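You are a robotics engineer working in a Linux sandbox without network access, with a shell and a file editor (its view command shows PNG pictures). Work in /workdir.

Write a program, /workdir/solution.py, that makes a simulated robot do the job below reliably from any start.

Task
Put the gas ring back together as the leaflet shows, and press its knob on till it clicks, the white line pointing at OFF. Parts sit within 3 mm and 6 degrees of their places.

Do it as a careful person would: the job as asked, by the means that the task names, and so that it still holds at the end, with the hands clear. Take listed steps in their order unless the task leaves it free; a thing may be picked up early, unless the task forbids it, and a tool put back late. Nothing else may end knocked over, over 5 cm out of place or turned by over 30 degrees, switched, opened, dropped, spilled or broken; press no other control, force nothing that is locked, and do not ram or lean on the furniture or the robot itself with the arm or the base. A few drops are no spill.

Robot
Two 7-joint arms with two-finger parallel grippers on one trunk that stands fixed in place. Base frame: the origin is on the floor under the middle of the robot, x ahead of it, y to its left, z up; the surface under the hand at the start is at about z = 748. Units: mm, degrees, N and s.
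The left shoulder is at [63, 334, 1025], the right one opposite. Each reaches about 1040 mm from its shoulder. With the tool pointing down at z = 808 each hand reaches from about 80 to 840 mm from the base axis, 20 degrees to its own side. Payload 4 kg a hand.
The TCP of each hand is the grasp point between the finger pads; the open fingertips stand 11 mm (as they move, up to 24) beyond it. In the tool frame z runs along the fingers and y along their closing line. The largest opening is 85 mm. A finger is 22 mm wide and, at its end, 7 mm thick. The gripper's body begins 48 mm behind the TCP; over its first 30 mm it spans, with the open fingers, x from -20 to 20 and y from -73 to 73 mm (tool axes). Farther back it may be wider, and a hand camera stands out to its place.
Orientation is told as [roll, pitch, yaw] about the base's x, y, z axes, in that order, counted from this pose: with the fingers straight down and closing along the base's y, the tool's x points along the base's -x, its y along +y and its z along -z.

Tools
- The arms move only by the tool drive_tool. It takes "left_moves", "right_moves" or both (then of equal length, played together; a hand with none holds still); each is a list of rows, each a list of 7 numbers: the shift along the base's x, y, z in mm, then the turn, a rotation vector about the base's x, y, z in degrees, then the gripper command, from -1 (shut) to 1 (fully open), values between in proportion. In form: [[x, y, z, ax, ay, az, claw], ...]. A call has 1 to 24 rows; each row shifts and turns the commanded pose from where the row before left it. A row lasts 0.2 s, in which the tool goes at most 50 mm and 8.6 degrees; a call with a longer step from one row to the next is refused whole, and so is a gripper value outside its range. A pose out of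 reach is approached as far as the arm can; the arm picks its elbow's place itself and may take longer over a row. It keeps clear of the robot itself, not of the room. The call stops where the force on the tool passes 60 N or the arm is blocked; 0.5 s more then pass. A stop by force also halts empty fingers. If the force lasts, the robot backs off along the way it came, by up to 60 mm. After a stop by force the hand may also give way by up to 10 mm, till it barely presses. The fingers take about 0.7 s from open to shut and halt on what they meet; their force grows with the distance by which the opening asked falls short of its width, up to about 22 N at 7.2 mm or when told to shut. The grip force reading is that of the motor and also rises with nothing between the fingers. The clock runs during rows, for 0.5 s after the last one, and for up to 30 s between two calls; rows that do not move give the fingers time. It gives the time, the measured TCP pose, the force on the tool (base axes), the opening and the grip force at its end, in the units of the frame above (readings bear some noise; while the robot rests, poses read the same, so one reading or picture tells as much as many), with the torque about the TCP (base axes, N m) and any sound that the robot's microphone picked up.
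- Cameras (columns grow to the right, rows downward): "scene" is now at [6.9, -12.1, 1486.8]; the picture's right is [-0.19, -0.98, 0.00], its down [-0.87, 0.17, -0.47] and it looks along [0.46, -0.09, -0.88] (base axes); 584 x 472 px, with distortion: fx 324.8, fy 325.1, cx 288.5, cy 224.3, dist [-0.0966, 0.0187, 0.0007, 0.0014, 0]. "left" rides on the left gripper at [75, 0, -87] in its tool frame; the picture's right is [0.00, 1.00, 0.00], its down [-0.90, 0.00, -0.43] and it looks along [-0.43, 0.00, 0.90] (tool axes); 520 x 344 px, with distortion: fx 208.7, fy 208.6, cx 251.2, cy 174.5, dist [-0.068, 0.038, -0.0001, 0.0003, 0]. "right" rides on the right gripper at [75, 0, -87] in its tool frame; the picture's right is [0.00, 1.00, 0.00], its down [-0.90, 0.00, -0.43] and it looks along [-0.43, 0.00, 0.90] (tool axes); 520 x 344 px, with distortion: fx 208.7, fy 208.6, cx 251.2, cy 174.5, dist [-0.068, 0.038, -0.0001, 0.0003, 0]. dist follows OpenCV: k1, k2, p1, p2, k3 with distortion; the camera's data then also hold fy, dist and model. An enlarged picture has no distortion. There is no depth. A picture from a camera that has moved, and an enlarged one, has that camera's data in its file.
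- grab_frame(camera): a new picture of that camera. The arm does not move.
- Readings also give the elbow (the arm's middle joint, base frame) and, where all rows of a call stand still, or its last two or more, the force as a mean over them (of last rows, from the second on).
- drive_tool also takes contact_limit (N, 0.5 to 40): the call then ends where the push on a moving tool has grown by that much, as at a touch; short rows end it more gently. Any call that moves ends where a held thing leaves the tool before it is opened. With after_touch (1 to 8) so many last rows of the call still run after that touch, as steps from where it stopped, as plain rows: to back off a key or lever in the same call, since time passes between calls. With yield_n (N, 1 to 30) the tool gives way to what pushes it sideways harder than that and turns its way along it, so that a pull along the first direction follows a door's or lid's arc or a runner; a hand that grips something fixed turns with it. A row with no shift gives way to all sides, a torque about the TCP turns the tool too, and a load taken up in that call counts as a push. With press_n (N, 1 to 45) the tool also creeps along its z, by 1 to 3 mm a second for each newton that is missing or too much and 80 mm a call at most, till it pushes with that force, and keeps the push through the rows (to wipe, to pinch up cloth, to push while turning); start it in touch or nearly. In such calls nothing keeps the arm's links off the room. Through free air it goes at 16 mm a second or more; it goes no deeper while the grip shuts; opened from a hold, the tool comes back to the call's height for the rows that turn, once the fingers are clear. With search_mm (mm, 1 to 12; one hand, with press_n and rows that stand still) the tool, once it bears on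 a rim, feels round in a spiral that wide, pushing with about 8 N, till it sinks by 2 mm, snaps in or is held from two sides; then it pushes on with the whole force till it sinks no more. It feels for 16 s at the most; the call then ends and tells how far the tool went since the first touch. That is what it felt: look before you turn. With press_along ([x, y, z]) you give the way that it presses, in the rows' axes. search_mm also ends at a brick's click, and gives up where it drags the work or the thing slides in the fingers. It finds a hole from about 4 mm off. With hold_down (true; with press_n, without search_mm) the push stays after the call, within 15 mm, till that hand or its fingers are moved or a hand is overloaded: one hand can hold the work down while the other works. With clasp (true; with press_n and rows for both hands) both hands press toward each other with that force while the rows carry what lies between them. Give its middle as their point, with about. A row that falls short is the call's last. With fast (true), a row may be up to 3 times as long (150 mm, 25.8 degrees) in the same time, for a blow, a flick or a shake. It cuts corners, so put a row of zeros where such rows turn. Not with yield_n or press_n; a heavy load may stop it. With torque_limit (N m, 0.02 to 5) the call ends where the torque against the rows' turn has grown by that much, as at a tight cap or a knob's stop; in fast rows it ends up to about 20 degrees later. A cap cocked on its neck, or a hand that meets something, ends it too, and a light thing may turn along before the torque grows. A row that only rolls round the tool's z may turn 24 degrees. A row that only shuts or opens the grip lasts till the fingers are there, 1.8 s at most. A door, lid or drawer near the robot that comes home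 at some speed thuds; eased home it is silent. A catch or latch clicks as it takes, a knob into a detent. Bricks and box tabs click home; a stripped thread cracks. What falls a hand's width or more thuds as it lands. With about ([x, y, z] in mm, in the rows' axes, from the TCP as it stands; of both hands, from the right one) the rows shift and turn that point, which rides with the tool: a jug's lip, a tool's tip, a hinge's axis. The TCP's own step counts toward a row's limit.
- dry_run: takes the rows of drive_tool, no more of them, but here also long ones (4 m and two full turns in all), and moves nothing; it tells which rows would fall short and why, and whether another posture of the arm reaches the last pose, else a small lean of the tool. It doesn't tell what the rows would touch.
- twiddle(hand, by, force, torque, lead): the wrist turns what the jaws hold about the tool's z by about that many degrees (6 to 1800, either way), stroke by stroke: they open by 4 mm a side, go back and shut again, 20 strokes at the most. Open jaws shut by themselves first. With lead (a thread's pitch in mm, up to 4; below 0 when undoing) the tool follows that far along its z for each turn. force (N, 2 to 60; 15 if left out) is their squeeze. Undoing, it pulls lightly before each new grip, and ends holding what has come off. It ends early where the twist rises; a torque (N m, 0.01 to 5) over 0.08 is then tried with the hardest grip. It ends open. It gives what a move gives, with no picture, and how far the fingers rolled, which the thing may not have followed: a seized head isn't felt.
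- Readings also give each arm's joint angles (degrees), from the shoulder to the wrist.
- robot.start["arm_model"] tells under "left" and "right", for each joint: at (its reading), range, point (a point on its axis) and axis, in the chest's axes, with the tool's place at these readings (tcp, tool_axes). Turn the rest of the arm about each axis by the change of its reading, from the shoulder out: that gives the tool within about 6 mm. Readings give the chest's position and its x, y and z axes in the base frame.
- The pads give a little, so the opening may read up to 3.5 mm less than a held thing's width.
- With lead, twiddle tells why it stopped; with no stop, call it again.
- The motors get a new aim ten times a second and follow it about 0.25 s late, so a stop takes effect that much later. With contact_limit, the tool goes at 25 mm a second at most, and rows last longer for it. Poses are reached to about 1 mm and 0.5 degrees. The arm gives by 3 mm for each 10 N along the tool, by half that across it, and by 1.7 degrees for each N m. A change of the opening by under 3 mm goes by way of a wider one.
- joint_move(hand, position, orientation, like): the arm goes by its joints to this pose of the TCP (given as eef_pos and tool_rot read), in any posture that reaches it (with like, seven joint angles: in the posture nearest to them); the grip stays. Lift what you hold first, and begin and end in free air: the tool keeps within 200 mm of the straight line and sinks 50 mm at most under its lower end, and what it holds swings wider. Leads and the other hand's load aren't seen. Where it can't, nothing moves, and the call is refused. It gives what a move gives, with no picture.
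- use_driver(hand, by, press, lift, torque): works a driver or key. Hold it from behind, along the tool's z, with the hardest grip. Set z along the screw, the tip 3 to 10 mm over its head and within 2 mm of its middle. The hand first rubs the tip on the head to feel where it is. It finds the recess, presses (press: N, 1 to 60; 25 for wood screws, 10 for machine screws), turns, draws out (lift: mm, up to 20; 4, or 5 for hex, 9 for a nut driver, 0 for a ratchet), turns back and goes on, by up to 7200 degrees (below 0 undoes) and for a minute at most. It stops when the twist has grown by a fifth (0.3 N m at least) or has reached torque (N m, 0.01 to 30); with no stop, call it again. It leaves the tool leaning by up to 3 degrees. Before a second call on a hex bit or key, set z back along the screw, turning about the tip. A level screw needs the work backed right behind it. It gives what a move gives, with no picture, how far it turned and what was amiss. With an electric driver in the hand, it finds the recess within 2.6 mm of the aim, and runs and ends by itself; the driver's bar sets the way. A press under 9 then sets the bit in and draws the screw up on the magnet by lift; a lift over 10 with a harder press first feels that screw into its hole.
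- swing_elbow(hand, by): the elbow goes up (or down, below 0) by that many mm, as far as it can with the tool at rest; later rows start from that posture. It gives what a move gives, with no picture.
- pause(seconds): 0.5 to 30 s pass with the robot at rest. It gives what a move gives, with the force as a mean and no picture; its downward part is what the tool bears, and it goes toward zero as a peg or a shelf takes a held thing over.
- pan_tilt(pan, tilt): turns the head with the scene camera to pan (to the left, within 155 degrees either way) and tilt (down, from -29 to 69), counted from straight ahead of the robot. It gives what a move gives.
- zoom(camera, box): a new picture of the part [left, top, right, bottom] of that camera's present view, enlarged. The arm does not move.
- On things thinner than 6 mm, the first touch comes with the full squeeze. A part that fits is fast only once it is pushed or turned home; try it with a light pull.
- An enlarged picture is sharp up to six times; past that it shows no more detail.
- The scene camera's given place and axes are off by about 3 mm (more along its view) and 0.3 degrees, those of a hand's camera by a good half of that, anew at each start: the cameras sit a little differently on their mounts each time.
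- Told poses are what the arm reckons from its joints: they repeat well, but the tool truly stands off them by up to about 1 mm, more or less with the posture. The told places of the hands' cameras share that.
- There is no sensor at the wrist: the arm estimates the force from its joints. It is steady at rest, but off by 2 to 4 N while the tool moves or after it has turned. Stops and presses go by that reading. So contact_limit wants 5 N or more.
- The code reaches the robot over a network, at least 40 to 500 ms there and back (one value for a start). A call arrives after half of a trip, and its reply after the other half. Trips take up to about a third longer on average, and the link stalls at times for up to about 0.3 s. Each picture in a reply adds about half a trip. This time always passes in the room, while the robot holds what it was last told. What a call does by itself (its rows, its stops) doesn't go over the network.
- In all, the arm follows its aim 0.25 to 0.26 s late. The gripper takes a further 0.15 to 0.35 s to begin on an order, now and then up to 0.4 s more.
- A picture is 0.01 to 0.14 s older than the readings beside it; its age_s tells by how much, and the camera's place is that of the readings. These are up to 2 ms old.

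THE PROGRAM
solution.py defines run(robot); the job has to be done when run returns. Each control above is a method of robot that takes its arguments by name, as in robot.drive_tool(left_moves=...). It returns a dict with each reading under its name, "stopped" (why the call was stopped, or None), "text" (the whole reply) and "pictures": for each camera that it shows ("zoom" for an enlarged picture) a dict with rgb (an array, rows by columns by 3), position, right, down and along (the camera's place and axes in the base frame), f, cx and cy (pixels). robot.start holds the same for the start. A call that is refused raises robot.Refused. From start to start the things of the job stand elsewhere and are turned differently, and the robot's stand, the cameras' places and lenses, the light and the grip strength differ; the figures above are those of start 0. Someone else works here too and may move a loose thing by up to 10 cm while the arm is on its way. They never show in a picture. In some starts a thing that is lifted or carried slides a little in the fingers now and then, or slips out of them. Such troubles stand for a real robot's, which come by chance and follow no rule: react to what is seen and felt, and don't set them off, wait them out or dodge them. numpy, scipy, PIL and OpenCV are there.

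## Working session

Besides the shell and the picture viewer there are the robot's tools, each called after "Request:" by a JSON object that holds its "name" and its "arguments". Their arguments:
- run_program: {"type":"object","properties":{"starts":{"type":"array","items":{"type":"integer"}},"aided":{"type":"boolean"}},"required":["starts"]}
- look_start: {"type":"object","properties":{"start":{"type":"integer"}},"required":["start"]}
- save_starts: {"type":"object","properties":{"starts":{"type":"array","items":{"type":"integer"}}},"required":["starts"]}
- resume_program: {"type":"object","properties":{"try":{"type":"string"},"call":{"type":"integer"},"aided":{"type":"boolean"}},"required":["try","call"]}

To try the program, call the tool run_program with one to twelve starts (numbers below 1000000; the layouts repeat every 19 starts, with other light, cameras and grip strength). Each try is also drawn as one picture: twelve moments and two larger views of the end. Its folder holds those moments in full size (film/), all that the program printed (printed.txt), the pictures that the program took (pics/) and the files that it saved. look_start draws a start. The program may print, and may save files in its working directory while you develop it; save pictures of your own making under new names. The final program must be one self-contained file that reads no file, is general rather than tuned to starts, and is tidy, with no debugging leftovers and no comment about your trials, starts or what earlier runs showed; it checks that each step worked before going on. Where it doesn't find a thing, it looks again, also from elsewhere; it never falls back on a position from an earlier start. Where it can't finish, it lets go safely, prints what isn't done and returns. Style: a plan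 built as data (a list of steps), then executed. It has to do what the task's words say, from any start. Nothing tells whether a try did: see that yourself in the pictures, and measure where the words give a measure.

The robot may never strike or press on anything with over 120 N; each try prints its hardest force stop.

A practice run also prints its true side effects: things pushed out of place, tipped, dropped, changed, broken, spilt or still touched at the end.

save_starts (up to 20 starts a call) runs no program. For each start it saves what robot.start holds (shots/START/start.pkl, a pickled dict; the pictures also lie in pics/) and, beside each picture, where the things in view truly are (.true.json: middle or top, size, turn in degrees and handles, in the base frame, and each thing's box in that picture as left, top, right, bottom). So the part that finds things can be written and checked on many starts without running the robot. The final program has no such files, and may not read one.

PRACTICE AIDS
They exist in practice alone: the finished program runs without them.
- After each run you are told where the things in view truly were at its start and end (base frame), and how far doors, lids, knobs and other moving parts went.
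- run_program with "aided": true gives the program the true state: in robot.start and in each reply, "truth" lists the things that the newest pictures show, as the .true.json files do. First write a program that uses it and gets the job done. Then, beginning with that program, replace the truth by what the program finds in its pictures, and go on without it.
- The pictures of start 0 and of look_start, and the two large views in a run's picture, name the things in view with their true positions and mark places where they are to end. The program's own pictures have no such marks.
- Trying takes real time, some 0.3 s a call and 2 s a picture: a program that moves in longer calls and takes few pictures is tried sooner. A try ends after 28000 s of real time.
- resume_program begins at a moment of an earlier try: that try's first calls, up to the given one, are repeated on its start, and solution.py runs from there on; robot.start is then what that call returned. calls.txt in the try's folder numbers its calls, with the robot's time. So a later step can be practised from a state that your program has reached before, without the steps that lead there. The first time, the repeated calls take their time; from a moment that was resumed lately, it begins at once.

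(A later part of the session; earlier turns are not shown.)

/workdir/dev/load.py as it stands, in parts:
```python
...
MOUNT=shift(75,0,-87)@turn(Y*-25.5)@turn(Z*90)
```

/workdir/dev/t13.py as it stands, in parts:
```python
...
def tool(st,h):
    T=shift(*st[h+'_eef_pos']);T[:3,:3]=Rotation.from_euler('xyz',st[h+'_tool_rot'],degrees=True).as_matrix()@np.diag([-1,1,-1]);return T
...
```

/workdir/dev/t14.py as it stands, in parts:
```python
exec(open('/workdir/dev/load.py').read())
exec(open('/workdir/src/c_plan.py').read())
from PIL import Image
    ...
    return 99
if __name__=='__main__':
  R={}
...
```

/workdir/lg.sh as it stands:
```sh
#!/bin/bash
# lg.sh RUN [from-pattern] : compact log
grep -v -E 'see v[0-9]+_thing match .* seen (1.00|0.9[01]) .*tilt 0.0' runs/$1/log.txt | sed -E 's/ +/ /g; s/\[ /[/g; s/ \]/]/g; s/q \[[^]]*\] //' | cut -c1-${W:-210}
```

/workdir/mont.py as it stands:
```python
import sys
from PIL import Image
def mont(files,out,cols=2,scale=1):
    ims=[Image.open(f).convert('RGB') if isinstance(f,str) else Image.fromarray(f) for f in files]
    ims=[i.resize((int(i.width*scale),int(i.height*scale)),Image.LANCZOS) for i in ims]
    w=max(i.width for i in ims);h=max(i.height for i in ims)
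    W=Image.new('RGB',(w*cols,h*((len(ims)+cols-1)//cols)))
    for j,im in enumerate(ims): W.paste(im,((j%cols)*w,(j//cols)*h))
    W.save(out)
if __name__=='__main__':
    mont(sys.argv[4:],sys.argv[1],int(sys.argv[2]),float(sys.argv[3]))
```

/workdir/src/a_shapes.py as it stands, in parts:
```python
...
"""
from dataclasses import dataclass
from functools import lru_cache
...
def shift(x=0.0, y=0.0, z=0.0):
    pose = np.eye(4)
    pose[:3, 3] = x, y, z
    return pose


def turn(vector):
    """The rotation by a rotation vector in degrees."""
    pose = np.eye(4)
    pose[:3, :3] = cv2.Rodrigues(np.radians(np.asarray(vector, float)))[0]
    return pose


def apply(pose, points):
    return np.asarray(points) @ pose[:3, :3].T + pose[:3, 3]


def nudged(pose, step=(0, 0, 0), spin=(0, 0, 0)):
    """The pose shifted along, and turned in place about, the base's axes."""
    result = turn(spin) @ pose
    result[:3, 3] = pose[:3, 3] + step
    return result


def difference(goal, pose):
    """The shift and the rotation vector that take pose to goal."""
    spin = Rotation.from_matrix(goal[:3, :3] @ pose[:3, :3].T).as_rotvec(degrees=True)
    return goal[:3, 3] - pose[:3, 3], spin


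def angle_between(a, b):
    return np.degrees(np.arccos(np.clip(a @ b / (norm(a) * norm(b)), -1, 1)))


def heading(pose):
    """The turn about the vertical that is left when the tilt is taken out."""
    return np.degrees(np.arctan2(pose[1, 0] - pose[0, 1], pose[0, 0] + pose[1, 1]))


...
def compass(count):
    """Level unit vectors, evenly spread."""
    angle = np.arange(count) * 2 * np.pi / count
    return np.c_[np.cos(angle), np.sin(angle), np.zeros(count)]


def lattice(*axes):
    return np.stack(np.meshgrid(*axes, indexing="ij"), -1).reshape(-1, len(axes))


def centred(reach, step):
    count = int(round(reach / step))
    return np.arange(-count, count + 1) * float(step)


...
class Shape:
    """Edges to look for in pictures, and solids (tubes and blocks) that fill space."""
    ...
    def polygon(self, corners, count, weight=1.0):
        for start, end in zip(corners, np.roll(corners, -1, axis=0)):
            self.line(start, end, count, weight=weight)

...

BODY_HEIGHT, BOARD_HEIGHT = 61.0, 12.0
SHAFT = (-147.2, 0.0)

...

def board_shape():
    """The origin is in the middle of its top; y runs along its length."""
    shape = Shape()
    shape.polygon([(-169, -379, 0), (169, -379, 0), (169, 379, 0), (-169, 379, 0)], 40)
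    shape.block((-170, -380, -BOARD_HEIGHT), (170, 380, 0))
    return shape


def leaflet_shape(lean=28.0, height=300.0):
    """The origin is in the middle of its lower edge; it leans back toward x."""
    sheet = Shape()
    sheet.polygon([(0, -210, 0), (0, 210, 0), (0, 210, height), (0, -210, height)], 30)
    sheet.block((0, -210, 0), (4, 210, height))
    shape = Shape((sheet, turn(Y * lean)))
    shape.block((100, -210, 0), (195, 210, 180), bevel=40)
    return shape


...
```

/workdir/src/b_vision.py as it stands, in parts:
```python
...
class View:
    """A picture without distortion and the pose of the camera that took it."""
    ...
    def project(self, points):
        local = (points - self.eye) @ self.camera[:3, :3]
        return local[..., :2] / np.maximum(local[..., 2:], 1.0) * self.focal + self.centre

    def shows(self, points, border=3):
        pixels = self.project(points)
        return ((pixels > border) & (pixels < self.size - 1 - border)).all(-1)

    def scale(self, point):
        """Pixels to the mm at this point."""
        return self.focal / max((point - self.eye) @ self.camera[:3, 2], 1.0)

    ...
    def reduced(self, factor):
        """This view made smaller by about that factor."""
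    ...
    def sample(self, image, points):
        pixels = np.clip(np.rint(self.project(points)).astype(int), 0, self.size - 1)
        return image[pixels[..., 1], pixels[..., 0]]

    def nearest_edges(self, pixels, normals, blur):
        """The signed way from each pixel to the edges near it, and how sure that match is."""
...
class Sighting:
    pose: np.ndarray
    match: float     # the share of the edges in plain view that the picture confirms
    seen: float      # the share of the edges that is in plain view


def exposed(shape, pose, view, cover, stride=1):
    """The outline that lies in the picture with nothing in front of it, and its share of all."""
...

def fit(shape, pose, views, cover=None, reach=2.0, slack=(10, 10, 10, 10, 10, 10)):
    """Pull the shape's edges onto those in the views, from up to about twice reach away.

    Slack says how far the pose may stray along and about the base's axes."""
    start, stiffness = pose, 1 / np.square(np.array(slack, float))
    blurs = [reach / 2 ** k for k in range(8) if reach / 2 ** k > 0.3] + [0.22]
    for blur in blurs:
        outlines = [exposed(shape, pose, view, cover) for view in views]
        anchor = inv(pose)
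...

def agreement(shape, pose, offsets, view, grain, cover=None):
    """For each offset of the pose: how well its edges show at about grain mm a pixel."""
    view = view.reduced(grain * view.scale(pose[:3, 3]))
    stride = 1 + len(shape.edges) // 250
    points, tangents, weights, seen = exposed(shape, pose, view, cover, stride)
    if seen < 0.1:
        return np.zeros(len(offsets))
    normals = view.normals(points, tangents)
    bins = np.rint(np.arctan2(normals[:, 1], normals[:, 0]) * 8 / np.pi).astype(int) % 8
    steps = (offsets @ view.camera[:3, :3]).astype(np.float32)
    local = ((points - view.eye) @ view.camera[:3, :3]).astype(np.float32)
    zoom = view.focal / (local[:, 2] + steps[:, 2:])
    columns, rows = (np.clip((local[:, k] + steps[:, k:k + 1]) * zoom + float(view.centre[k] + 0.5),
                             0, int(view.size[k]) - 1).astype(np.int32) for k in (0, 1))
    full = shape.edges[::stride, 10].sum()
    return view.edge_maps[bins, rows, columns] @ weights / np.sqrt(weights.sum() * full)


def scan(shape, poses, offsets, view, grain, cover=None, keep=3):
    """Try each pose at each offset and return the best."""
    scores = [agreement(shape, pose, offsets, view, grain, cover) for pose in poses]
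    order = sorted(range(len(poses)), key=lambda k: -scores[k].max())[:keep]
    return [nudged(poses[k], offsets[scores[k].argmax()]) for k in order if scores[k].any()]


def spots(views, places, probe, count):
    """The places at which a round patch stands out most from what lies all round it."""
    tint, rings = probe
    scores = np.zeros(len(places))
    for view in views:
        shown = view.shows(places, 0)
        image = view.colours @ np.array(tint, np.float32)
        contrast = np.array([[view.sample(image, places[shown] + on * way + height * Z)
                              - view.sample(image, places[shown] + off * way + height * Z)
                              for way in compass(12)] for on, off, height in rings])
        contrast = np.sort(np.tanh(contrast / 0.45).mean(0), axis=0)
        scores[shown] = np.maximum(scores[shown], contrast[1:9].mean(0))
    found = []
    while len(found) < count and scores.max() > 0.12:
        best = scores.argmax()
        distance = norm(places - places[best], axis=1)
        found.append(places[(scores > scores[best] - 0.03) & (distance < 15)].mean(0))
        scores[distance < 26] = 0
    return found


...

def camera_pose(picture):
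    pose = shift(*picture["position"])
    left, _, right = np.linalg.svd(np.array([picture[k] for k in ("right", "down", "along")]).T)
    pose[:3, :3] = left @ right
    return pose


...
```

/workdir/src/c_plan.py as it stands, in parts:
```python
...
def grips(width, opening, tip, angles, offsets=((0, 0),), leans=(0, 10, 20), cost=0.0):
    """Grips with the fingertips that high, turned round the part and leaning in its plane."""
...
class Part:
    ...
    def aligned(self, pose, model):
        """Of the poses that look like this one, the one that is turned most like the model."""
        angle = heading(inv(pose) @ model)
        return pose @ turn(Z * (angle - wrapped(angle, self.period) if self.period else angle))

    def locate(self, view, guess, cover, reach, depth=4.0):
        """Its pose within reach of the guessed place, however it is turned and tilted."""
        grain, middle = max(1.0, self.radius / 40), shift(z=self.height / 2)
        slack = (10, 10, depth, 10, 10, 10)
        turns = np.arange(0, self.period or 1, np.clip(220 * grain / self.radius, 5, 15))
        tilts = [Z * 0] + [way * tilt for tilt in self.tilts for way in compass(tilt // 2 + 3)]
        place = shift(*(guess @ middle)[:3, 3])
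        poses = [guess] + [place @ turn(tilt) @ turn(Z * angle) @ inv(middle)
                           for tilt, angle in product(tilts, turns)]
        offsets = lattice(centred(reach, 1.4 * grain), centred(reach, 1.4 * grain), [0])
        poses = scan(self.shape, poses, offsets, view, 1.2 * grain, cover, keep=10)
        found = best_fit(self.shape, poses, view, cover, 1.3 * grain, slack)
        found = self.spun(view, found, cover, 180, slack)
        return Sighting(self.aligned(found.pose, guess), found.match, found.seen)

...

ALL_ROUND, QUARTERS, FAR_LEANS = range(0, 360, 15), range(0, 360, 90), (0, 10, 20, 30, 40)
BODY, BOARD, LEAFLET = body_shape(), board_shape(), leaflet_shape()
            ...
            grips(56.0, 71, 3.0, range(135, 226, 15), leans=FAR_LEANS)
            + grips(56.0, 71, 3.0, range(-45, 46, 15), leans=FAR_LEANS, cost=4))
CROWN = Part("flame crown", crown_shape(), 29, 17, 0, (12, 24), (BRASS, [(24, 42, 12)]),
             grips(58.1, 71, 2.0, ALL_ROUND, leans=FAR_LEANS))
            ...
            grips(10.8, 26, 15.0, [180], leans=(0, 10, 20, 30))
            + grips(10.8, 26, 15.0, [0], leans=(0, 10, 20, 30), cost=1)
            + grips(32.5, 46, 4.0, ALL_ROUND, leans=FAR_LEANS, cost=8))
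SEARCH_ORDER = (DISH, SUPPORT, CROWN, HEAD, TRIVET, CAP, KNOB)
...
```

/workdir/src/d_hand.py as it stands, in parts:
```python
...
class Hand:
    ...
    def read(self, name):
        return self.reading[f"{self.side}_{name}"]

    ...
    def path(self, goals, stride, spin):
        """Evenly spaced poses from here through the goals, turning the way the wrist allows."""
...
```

```bash
cd /workdir && head -16 runs/010_start7/log.txt | cut -c1-160; python - <<'E'
import json
for t in json.load(open('/workdir/shots/7/pics/000_scene.true.json'))['things']: print(t['name'],t['centre'],t['yaw'])
E
python mont.py /tmp/m.png 3 0.8 runs/010_start7/pics/01[0-2]_zoom.png
```

```text
[   7.7] l 32  at [ 379.01  579.33 1050.32] err [-0.99 -0.67  0.32] [0.08 0.06 0.  ] F [0.5, 1.1, 1.1] w 85.2 q [-28, 14, 12, 90, -3, 76, 3] tw 0 elb 1433  
[  15.5] r 32  at [ 380.35 -581.73 1049.53] err [ 0.35 -1.73 -0.47] [ 0.14  0.02 -0.3 ] F [-0.4, 0.0, 0.9] w 85.2 q [-58, 16, -27, 89, 7, 77, -7] tw -0 elb 1430
[  15.5]   see v001_thing match 0.63 seen 1.00 [632.97   1.4  821.  ] yaw 0.1 tilt 0.0 d [8.97 1.4  0.  ] [ 0.   -0.02  0.12]
[  15.5]   see v002_thing match 0.73 seen 0.91 [602.54   1.6  760.  ] yaw 0.1 tilt 0.0 d [ 4.57  0.27 -0.  ] [ 0.   -0.01  0.06]
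[  15.5]   see v003_thing match 0.85 seen 1.00 [834.64  -1.95 748.01] yaw 2.4 tilt 0.0 d [5.77 5.82 0.01] [-0.01 -0.01 -1.65]
[  15.5]   see v004_locate_drip_dish match 0.63 seen 1.00 [ 682.29 -235.92  754.87] yaw -0.0 tilt 0.1 d [ 0.43  3.31 -2.13] [-0.02 -0.12 -0.  ]
[  15.5]   see v005_locate_pan_support match 0.73 seen 1.00 [655.49 260.62 758.92] yaw -44.9 tilt 0.0 d [ 2.52 -0.71  1.92] [  0.01   0.01 -44.93]
[  15.5]   see v006_locate_flame_crown match 0.60 seen 1.00 [ 440.17 -387.74  756.04] yaw -0.0 tilt 16.6 d [ 7.2  -4.06 -0.96] [15.63 -5.45 -0.  ]
[  15.5]   see v007_locate_burner_head match 0.17 seen 1.00 [473.42 240.54 756.89] yaw 46.6 tilt 10.1 d [ 1.28  0.05 -0.11] [-8.17  6.45 46.46]
[  15.5]   see v008_locate_burner_head match 0.62 seen 1.00 [ 567.28 -417.91  750.24] yaw -122.6 tilt 0.3 d [ 9.3  -4.86 -6.76] [   0.19    0.35 -122.59]
[  15.5]   see v009_locate_trivet match 0.63 seen 1.00 [ 508.32 -207.78  759.2 ] yaw 0.1 tilt 0.2 d [-2.15  0.89  2.2 ] [0.16 0.04 0.13]
[  15.5]   see v010_locate_burner_cap match 0.85 seen 1.00 [476.67 243.07 756.7 ] yaw -0.0 tilt 0.2 d [ 5.36  3.41 -0.3 ] [-0.16 -0.03 -0.  ]
[  15.5]   see v011_locate_knob match 0.78 seen 1.00 [482.08 392.42 755.98] yaw -89.6 tilt 23.1 d [ 6.25  2.52 -1.02] [-18.48 -17.73 -88.3 ]
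[  15.5] calibrate left True [ 1.24 -0.78 -2.76] [ 0.04 -0.01 -0.04]
[  15.5] calibrate right True [0.37 0.9  2.46] [-0.05  0.04  0.04]
[  34.0] l 19  at [591.76  -0.67 944.07] err [-1.21 -1.98 -0.93] [-0.05 -0.08  0.02] F [0.5, 0.4, 1.7] w 85.2 q [27, 49, -13, 50, 10, 81, -5] tw 0 elb 1300  
gas ring body [604.0, 1.0, 807.0] -90.0
drip dish [676.0, -234.0, 767.0] -90.0
burner head [562.0, -426.0, 759.0] -123.0
flame crown [437.0, -390.0, 764.0] -171.0
burner cap [474.0, 243.0, 766.0] 43.0
pan support [654.0, 261.0, 791.0] -90.0
coffee pot trivet [506.0, -207.0, 766.0] -90.0
gas knob [484.0, 400.0, 767.0] -179.0
beech pastry board [602.0, 1.0, 754.0] -90.0
```

View /tmp/m.png

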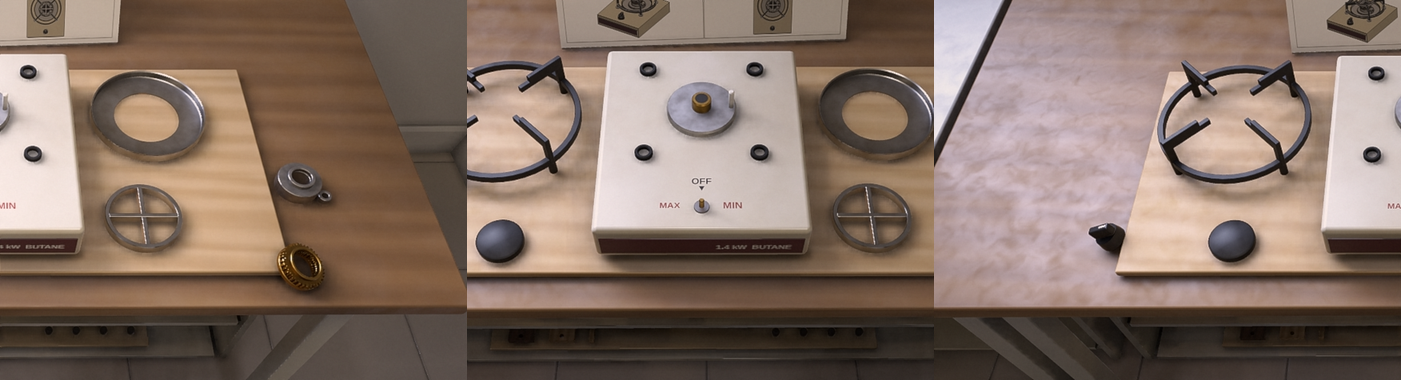

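```bash
cd /workdir && cp -r src /tmp/src_010 && python - <<'E'
def sub(p,old,new,count=1):
    s=open(p).read(); assert s.count(old)>=1,(p,old); open(p,'w').write(s.replace(old,new,count))
def between(p,a,b,new):
    s=open(p).read(); i=s.index(a); j=s.index(b,i) if b else len(s); open(p,'w').write(s[:i]+new+s[j:])

# ---------------- shapes
p='src/a_shapes.py'
sub(p,'''def heading(pose):''','''def turn_between(a, b):
    """The shortest rotation vector that takes direction a to direction b."""
    axis = np.cross(a, b)
    return axis / (norm(axis) + 1e-12) * angle_between(a, b)


def heading(pose):''')
sub(p,'''BODY_HEIGHT, BOARD_HEIGHT = 61.0, 12.0
''','''BODY_HEIGHT, BOARD_HEIGHT, BOARD_HALF = 61.0, 12.0, np.array([170.0, 380.0])
''')
between(p,'def board_shape','def leaflet_shape','''def board_shape():
    """The origin is in the middle of its top; y runs along its length."""
    shape, (x, y) = Shape(), BOARD_HALF - 1
    shape.polygon([(-x, -y, 0), (x, -y, 0), (x, y, 0), (-x, y, 0)], 40)
    return shape


''')

# ---------------- vision
p='src/b_vision.py'
sub(p,'''    seen: float      # the share of the edges that is in plain view
''','''    seen: float      # the share of the edges that is in plain view
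    extent: float    # how much edge that is
''')
between(p,'def fit(','def agreement(','''def fit(shape, pose, view, cover, reach, slack):
    """Pull the shape's edges onto those in the view, from up to about twice reach away.

    Slack says how far the pose may stray along and about the base's axes."""
    start, stiffness = pose, 1 / np.square(np.array(slack, float))
    for blur in [reach / 2 ** k for k in range(8) if reach / 2 ** k > 0.3] + [0.22]:
        points, tangents, weights, seen = exposed(shape, pose, view, cover)
        if len(points) < 10:
            return Sighting(start, 0.0, 0.0, 0.0)
        small = view.reduced(blur * view.scale(points.mean(0)) / 2.2)
        width = max(blur * small.scale(points.mean(0)), 0.9)
        for _ in range(4):
            pixels, normals = small.project(points), small.normals(points, tangents)
            ways, sure = small.nearest_edges(pixels, normals, width)
            slant = -(normals * (pixels - small.centre)).sum(1) / small.focal
            depth = (points - view.eye) @ view.camera[:3, 2]
            rate = np.c_[normals, slant] @ view.camera[:3, :3].T * (small.focal / depth)[:, None]
            rate = np.c_[rate, np.radians(np.cross(points - pose[:3, 3], rate))]
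            trust = weights * sure / (sure + 0.2) / (2 * width) ** 2
            pull = stiffness * np.concatenate(difference(start, pose)) + 1.25 * rate.T @ (trust * ways)
            step = np.linalg.solve(np.diag(stiffness) + rate.T @ (rate * trust[:, None]), pull)
            motion = nudged(pose, step[:3], step[3:]) @ inv(pose)
            pose, points, tangents = motion @ pose, apply(motion, points), tangents @ motion[:3, :3].T
            if abs(step).max() < 0.04 * blur:
                break
    confirmed, total = (np.linalg.det(normals.T * share @ normals) for share in (weights * sure, weights))
    match = np.sqrt(abs(confirmed) / (total + 1e-3))         # so both directions count alike
    return Sighting(pose, match, seen, weights.sum())


def best_fit(shape, poses, view, cover, reach, slack, up=Z, bias=0.0015):
    """The fit that matches best, less the bias for each degree of tilt away from up."""
    return max((fit(shape, pose, view, cover, reach, slack) for pose in poses),
               key=lambda found: found.match - bias * angle_between(found.pose[:3, 2], up),
               default=Sighting(np.eye(4), 0.0, 0.0, 0.0))


''')
between(p,'def spots(','def camera_pose','''def contrast(view, places, probe):
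    """How well a round patch at each place stands out in colour from what lies all round it."""
    tint, rings = probe
    image = view.colours @ np.array(tint, np.float32)
    steps = np.array([[view.sample(image, places + on * way + height * Z)
                       - view.sample(image, places + off * way + height * Z)
                       for way in compass(12)] for on, off, height in rings])
    return np.sort(np.tanh(steps / 0.45).mean(0), axis=0)[1:9].mean(0)


def peaks(places, scores, count):
    """The places with the highest scores, well apart from each other."""
    found, scores = [], scores.copy()
    while len(found) < count and scores.max() > 0.3:
        best = scores.argmax()
        distance = norm(places - places[best], axis=1)
        found.append(places[(scores > scores[best] - 0.05) & (distance < 15)].mean(0))
        scores[distance < 26] = 0
    return np.reshape(found, (-1, 3))


''')

# ---------------- parts
p='src/c_plan.py'
between(p,'    def locate(','ALL_ROUND,','''    def spots(self, views, places):
        """The places, out of these, at which the views show something like this part."""
        scores = np.zeros(len(places))
        for view in views:
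            shown = view.shows(places, 0)
            if shown.any():
                middle = places[shown].mean(0)
                edges = np.max([agreement(self.shape, shift(*middle) @ turn(Z * angle),
                                          places[shown] - middle, view, 3.0)
                                for angle in range(0, self.period % 360 or 1, 15)], axis=0)
                score = contrast(view, places[shown], self.probe) + 4 * edges
                scores[shown] = np.maximum(scores[shown], score)
        return peaks(places, scores, 25)

    def locate(self, view, guess, cover, reach, depth=4.0):
        """Its pose within reach of the guessed place, however it is turned and tilted."""
        grain, middle = max(1.0, self.radius / 40), shift(z=self.height / 2)
        slack = (10, 10, depth, 10, 10, 10)
        turns = np.arange(0, self.period or 1, np.clip(220 * grain / self.radius, 5, 15))
        tilts = [Z * 0] + [way * tilt for tilt in self.tilts for way in compass(tilt // 2 + 3)]
        place = shift(*(guess @ middle)[:3, 3])
        poses = [place @ turn(tilt) @ turn(Z * angle) @ inv(middle)
                 for tilt, angle in product(tilts, turns)]
        offsets = lattice(centred(reach, 1.4 * grain), centred(reach, 1.4 * grain), [0])
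        poses = scan(self.shape, [guess] + poses, offsets, view, 1.2 * grain, cover, keep=10)
        found = best_fit(self.shape, [guess] + poses, view, cover, 1.3 * grain, slack)
        found = self.retilted(view, found, cover, slack, Z, 0.0015)
        found = self.respun(view, found, cover, slack, 180)
        return replace(found, pose=self.aligned(found.pose, guess))

    def follow(self, view, guess, cover, tool):
        """Its pose when it may have slid and swivelled between the fingers of this tool."""
        grain, slack, up = max(0.8, self.radius / 60), (5,) * 6, guess[:3, 2]
        pivot = tool @ shift(z=15)
        poses = [pivot @ turn(Y * swivel) @ turn(Z * roll) @ inv(pivot) @ guess
                 for swivel, roll in product(centred(36, 3), centred(6 * (self.radius > 40), 3))]
        offsets = lattice(centred(10, grain), [0], centred(10, grain)) @ tool[:3, :3].T
        poses = scan(self.shape, poses, offsets, view, grain, cover, keep=4)
        found = best_fit(self.shape, [guess] + poses, view, cover, 1.2 * grain, slack, up, 0.003)
        found = self.retilted(view, found, cover, slack, up, 0.003)
        found = self.respun(view, found, cover, slack, 24)
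        return replace(found, pose=self.aligned(found.pose, guess))

    def retilted(self, view, found, cover, slack, up, bias):
        """A disc looks alike at two tilts: try the other one, and the expected one, too."""
        top, axis = shift(z=0.7 * self.height), found.pose[:3, 2]
        sight = view.eye - found.pose[:3, 3]
        mirrored = 2 * (axis @ sight) / (sight @ sight) * sight - axis
        poses = [nudged(found.pose @ top, spin=turn_between(axis, other)) @ inv(top)
                 for other in (axis, up, mirrored) if angle_between(other, up) < 50]
        return best_fit(self.shape, poses, view, cover, 0.9, slack, up, bias)

    def respun(self, view, found, cover, slack, reach):
        """The sighting with the turn about the part's own axis that shows the most of it."""
        if self.period < 360 or not found.seen:
            return found
        poses = [found.pose @ turn(Z * angle) for angle in centred(reach, 3)]
        offsets = lattice(centred(2.1, 0.7), centred(2.1, 0.7), [0])
        fits = [fit(self.shape, pose, view, cover, 0.8, slack)
                for pose in scan(self.shape, poses, offsets, view, 0.7, cover)]
        return max([found] + fits, key=lambda other: (other.match - 0.2) * other.extent ** 0.5)


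''')
sub(p,'''range(-45, 46, 15), leans=FAR_LEANS, cost=4))''','''range(-45, 46, 15), leans=FAR_LEANS, cost=4)
            + grips(34.4, 48, 16.8, ALL_ROUND, leans=(0,), cost=8))''')
sub(p,'''[0], leans=(0, 10, 20, 30), cost=1)''','''[0], leans=(0, 10, 20, 30), cost=4)''')
sub('src/a_shapes.py','from dataclasses import dataclass','from dataclasses import dataclass, replace')
E
cat > dev/t15.py <<'E'
exec(open('/workdir/dev/load.py').read())
exec(open('/workdir/src/c_plan.py').read())
PARTS={p.name.replace(' ','_'):p for p in SEARCH_ORDER}
def SH(d):
    if d is None: return None
    s=Shape(); s.__dict__.update(d); return s
def rec(f):
    d=pickle.load(open(f,'rb')); return d,View(d['rgb'],d['camera'],d['focal'],d['centre'],SH(d['screen'])),SH(d['cover'])
if __name__=='__main__':
  for f in sorted(glob.glob(f'/workdir/runs/{sys.argv[1]}/dbg/v*_{sys.argv[2]}*.pkl')):
    kind,name=os.path.basename(f)[5:-4].split('_',1); part=PARTS[name]; d,v,cover=rec(f)
    if kind=='locate' and d['match']<0.3: continue
    scene=v.eye[2]>1300
    r=part.follow(v,d['guess'],cover,v.camera@inv(MOUNT)) if kind=='follow' else part.locate(v,d['guess'],cover,14,4 if scene else 8)
    st,sp=difference(part.aligned(r.pose,d['pose']),d['pose'])
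    if norm(st)>(4 if scene else 1) or norm(sp)>2.5 or r.match<d['match']-.04:
        print(f[14:-4],'S' if scene else 'H',f"old {d['match']:.2f} new {r.match:.2f} tilt {angle_between(d['pose'][:3,2],Z):.1f}->{angle_between(r.pose[:3,2],Z):.1f}",st,sp,'dguess',difference(part.aligned(r.pose,d['guess']),d['guess'])[1],flush=True)
E
export OMP_NUM_THREADS=1 OPENBLAS_NUM_THREADS=1; (timeout 550 python dev/t15.py '010_start*' follow > /tmp/f.txt 2>&1 & timeout 550 python dev/t15.py '010_start*' locate > /tmp/l.txt 2>&1; wait); cut -c1-170 /tmp/f.txt /tmp/l.txt
```

```text
010_start12/dbg/v095_follow_flame_crown H old 0.62 new 0.60 tilt 2.8->1.0 [ 0.05 -0.7   0.34] [-2.78 -0.21  0.05] dguess [-0.25  0.97  0.  ]
010_start12/dbg/v109_follow_flame_crown H old 0.55 new 0.62 tilt 5.6->1.3 [ 0.86  0.59 -0.44] [ 2.21 -3.76 -0.01] dguess [-0.12  1.62 -0.01]
010_start12/dbg/v115_follow_flame_crown H old 0.57 new 0.57 tilt 19.1->3.6 [ 2.51 -4.12 -0.36] [-17.44 -10.47  -1.15] dguess [ 0.95 -3.4   0.04]
010_start12/dbg/v181_follow_knob H old 0.83 new 0.83 tilt 0.4->0.4 [ 0.03 -0.03 -0.02] [ 0.03 -0.01 -2.76] dguess [ 0.14  0.28 -1.91]
010_start12/dbg/v203_follow_knob H old 0.82 new 0.82 tilt 0.2->0.4 [ 0.08 -0.04 -0.18] [-0.12  0.15  2.85] dguess [0.06 0.34 2.83]
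010_start12/dbg/v212_follow_knob H old 0.89 new 0.89 tilt 0.2->0.3 [ 0.05  0.01 -0.17] [-0.03  0.19 -3.15] dguess [ 0.18  0.14 -3.13]
010_start13/dbg/v081_follow_burner_cap H old 0.67 new 0.61 tilt 1.7->2.6 [ 0.08 -0.08 -0.02] [ 0.53  0.87 -0.01] dguess [ 1.46  2.39 -0.02]
010_start13/dbg/v113_follow_knob H old 0.87 new 0.83 tilt 0.1->0.5 [ 0.26 -0.01  0.77] [ 0.01  0.4  -0.1 ] dguess [ 0.13  0.26 -0.15]
010_start3/dbg/v150_follow_knob H old 0.86 new 0.82 tilt 0.6->0.5 [0.09 0.03 0.27] [0.15 0.14 0.4 ] dguess [ 0.52 -0.07  0.68]
010_start3/dbg/v162_follow_knob H old 0.88 new 0.83 tilt 0.1->0.1 [ 0.14 -0.    0.39] [0.11 0.19 0.49] dguess [-0.05  0.46  0.41]
010_start4/dbg/v029_follow_burner_head H old 0.65 new 0.61 tilt 0.2->0.3 [0.15 0.18 0.21] [  0.3   -0.04 -36.08] dguess [ 0.19 -0.17 -0.34]
010_start4/dbg/v031_follow_burner_head H old 0.54 new 0.51 tilt 0.5->0.3 [-0.13 -0.4  -0.32] [-0.78 -0.01  5.73] dguess [ -0.15   0.05 -30.72]
010_start4/dbg/v051_follow_burner_cap H old 0.72 new 0.66 tilt 0.5->0.4 [ 0.06 -0.08  0.13] [-0.12 -0.17  0.  ] dguess [ 0.18  0.36 -0.  ]
010_start5/dbg/v053_follow_flame_crown H old 0.25 new 0.26 tilt 12.1->1.5 [-3.47 -1.75 11.03] [ 1.01 10.73  0.14] dguess [ 0.28 -1.4  -0.01]
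010_start6/dbg/v025_follow_burner_head H old 0.67 new 0.67 tilt 0.2->0.2 [0.01 0.03 0.07] [  0.05   0.05 -33.03] dguess [ 0.16  0.1  -0.35]
010_start6/dbg/v027_follow_burner_head H old 0.75 new 0.75 tilt 0.2->0.2 [-0.   -0.    0.01] [  0.02  -0.06 -19.52] dguess [-0.16  0.02 17.17]
010_start6/dbg/v029_follow_burner_head H old 0.73 new 0.72 tilt 0.3->0.3 [ 0.01 -0.01  0.01] [-0.03 -0.15 29.9 ] dguess [ 0.32 -0.03 -2.91]
010_start6/dbg/v037_follow_burner_head H old 0.74 new 0.73 tilt 3.3->3.3 [-0.02  0.   -0.03] [ 2.24  0.2  39.04] dguess [-0.42  4.09  3.27]
010_start0/dbg/v021_locate_burner_head S old 0.60 new 0.60 tilt 25.5->25.6 [-0.07  0.09  0.09] [  0.48 -18.94  39.65] dguess [ 0.01 -0.04  0.01]
010_start0/dbg/v023_locate_burner_cap S old 0.78 new 0.74 tilt 20.2->0.3 [-1.79 -0.43  0.24] [-6.17 19.5   0.05] dguess [-6.14 19.69  0.05]
010_start12/dbg/v093_locate_flame_crown H old 0.52 new 0.49 tilt 20.7->9.8 [-1.8  -2.5  -0.59] [-10.45   6.95   1.5 ] dguess [-10.59   6.99   1.51]
010_start4/dbg/v006_locate_flame_crown S old 0.57 new 0.59 tilt 0.8->0.4 [ 1.79 -2.22 -3.31] [-0.32 -0.13 -0.  ] dguess [0.43 0.13 0.  ]
010_start4/dbg/v013_locate_drip_dish H old 0.48 new 0.54 tilt 4.3->1.5 [ 1.57  1.29 -0.4 ] [-3.03  1.98 -0.09] dguess [-0.67 -1.63 -0.  ]
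010_start8/dbg/v048_locate_flame_crown S old 0.58 new 0.59 tilt 0.6->0.3 [ 2.29 -1.77 -3.4 ] [-0.24 -0.26 -0.  ] dguess [ 0.24  0.16 -0.  ]
```

```bash
cd /workdir && W=170 ./lg.sh 010_start12 | grep -E 'v0(8[5-9]|9[0-7])_(loc|fol)'; W=170 ./lg.sh 010_start0 | grep -E 'locate_burner_(cap|head)';  python mont.py /tmp/m.png 3 0.66 runs/010_start12/dbg/v09[345]_*.jpg runs/010_start12/dbg/v115*.jpg runs/010_start0/dbg/v02[13]_*.jpg
```

```text
[236.3] see v088_locate_pan_support match 0.69 seen 1.00 [446.98 359.89 760.39] yaw 43.0 tilt 0.2 d [-0.13 -0.12 0.19] [-0.04 -0.02 -0.01]
[236.3] see v089_locate_flame_crown match 0.60 seen 1.00 [224.91 -308.24 757.73] yaw -0.9 tilt 20.9 d [-2.7 0.62 -1.24] [-2.59 0.85 0.05]
[236.3] see v090_locate_trivet match 0.61 seen 1.00 [238.26 -141.82 758.73] yaw 37.8 tilt 0.3 d [0.27 -0.09 -0.85] [-0.04 0.17 -0.36]
[236.3] see v091_locate_burner_cap match 0.72 seen 1.00 [248.72 245.51 759.62] yaw 0.0 tilt 0.5 d [0.16 0.14 -0.42] [-0.06 0.11 0.]
[236.3] see v092_locate_knob match 0.89 seen 1.00 [258.01 410.24 760.25] yaw -147.9 tilt 0.2 d [0.04 -0.03 0.21] [-0.04 -0.07 -0.01]
[258.5] see v093_locate_flame_crown match 0.52 seen 1.00 [227.85 -308.33 757.44] yaw -0.9 tilt 20.7 d [3.23 -0.51 -1.3] [-0.14 0.04 0.]
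[263.1] see v094_follow_flame_crown match 0.57 seen 1.00 [227.26 -309.23 757.52] yaw -0.8 tilt 17.5 d [-0.59 -0.89 0.08] [-3.01 1.54 0.26]
[275.2] see v095_follow_flame_crown match 0.62 seen 0.97 [411.42 72.57 867.63] yaw 44.3 tilt 2.8 d [-0.01 1.01 -0.76] [2.53 1.18 -0.01]
[277.6] see v097_follow_flame_crown match 0.57 seen 0.97 [412.03 71.84 855.62] yaw 45.2 tilt 5.8 d [0.8 -0.62 0.55] [-1.98 -5.38 -0.]
[12.4] see v007_locate_burner_head match 0.19 seen 1.00 [224.9 99.95 766.61] yaw 91.0 tilt 19.1 d [-4.93 -0.71 9.61] [-4.57 -20.75 90.05]
[12.4] see v008_locate_burner_head match 0.60 seen 1.00 [376.41 -500.64 765.61] yaw -21.3 tilt 25.6 d [-1.75 2.87 8.61] [25.18 5.37 -20.9]
[12.4] see v010_locate_burner_cap match 0.79 seen 1.00 [227.5 100.23 759.36] yaw 0.0 tilt 20.4 d [2.68 7.08 2.36] [6.2 -19.43 0.]
[42.2] see v021_locate_burner_head match 0.60 seen 1.00 [372.06 -498.77 765.74] yaw -65.2 tilt 25.5 d [-3.02 4.19 6.13] [-0.49 18.89 -39.64]
[42.2] see v023_locate_burner_cap match 0.78 seen 1.00 [223.04 101.9 759.87] yaw 0.0 tilt 20.2 d [1.18 0.48 -3.99] [0.02 0.19 0.03]
[85.8] see v039_locate_burner_head match 0.68 seen 1.00 [375.68 -500.66 760.57] yaw -20.5 tilt 25.0 d [3.63 -1.88 -5.17] [-0.03 -18.8 40.45]
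[91.2] see v040_locate_burner_head match 0.69 seen 1.00 [376.38 -500.81 761.26] yaw -21.1 tilt 25.7 d [0.7 -0.15 0.69] [0.75 -0.03 -0.54]
[155.6] see v066_locate_burner_cap match 0.89 seen 1.00 [222.98 101.2 760.99] yaw -0.0 tilt 0.3 d [1.12 -0.15 -2.88] [-6.39 19.46 -0.03]
[157.2] see v067_locate_burner_cap match 0.89 seen 1.00 [223.15 101.06 761.01] yaw -0.0 tilt 0.3 d [0.17 -0.15 0.01] [-0.08 -0.12 0.]
```

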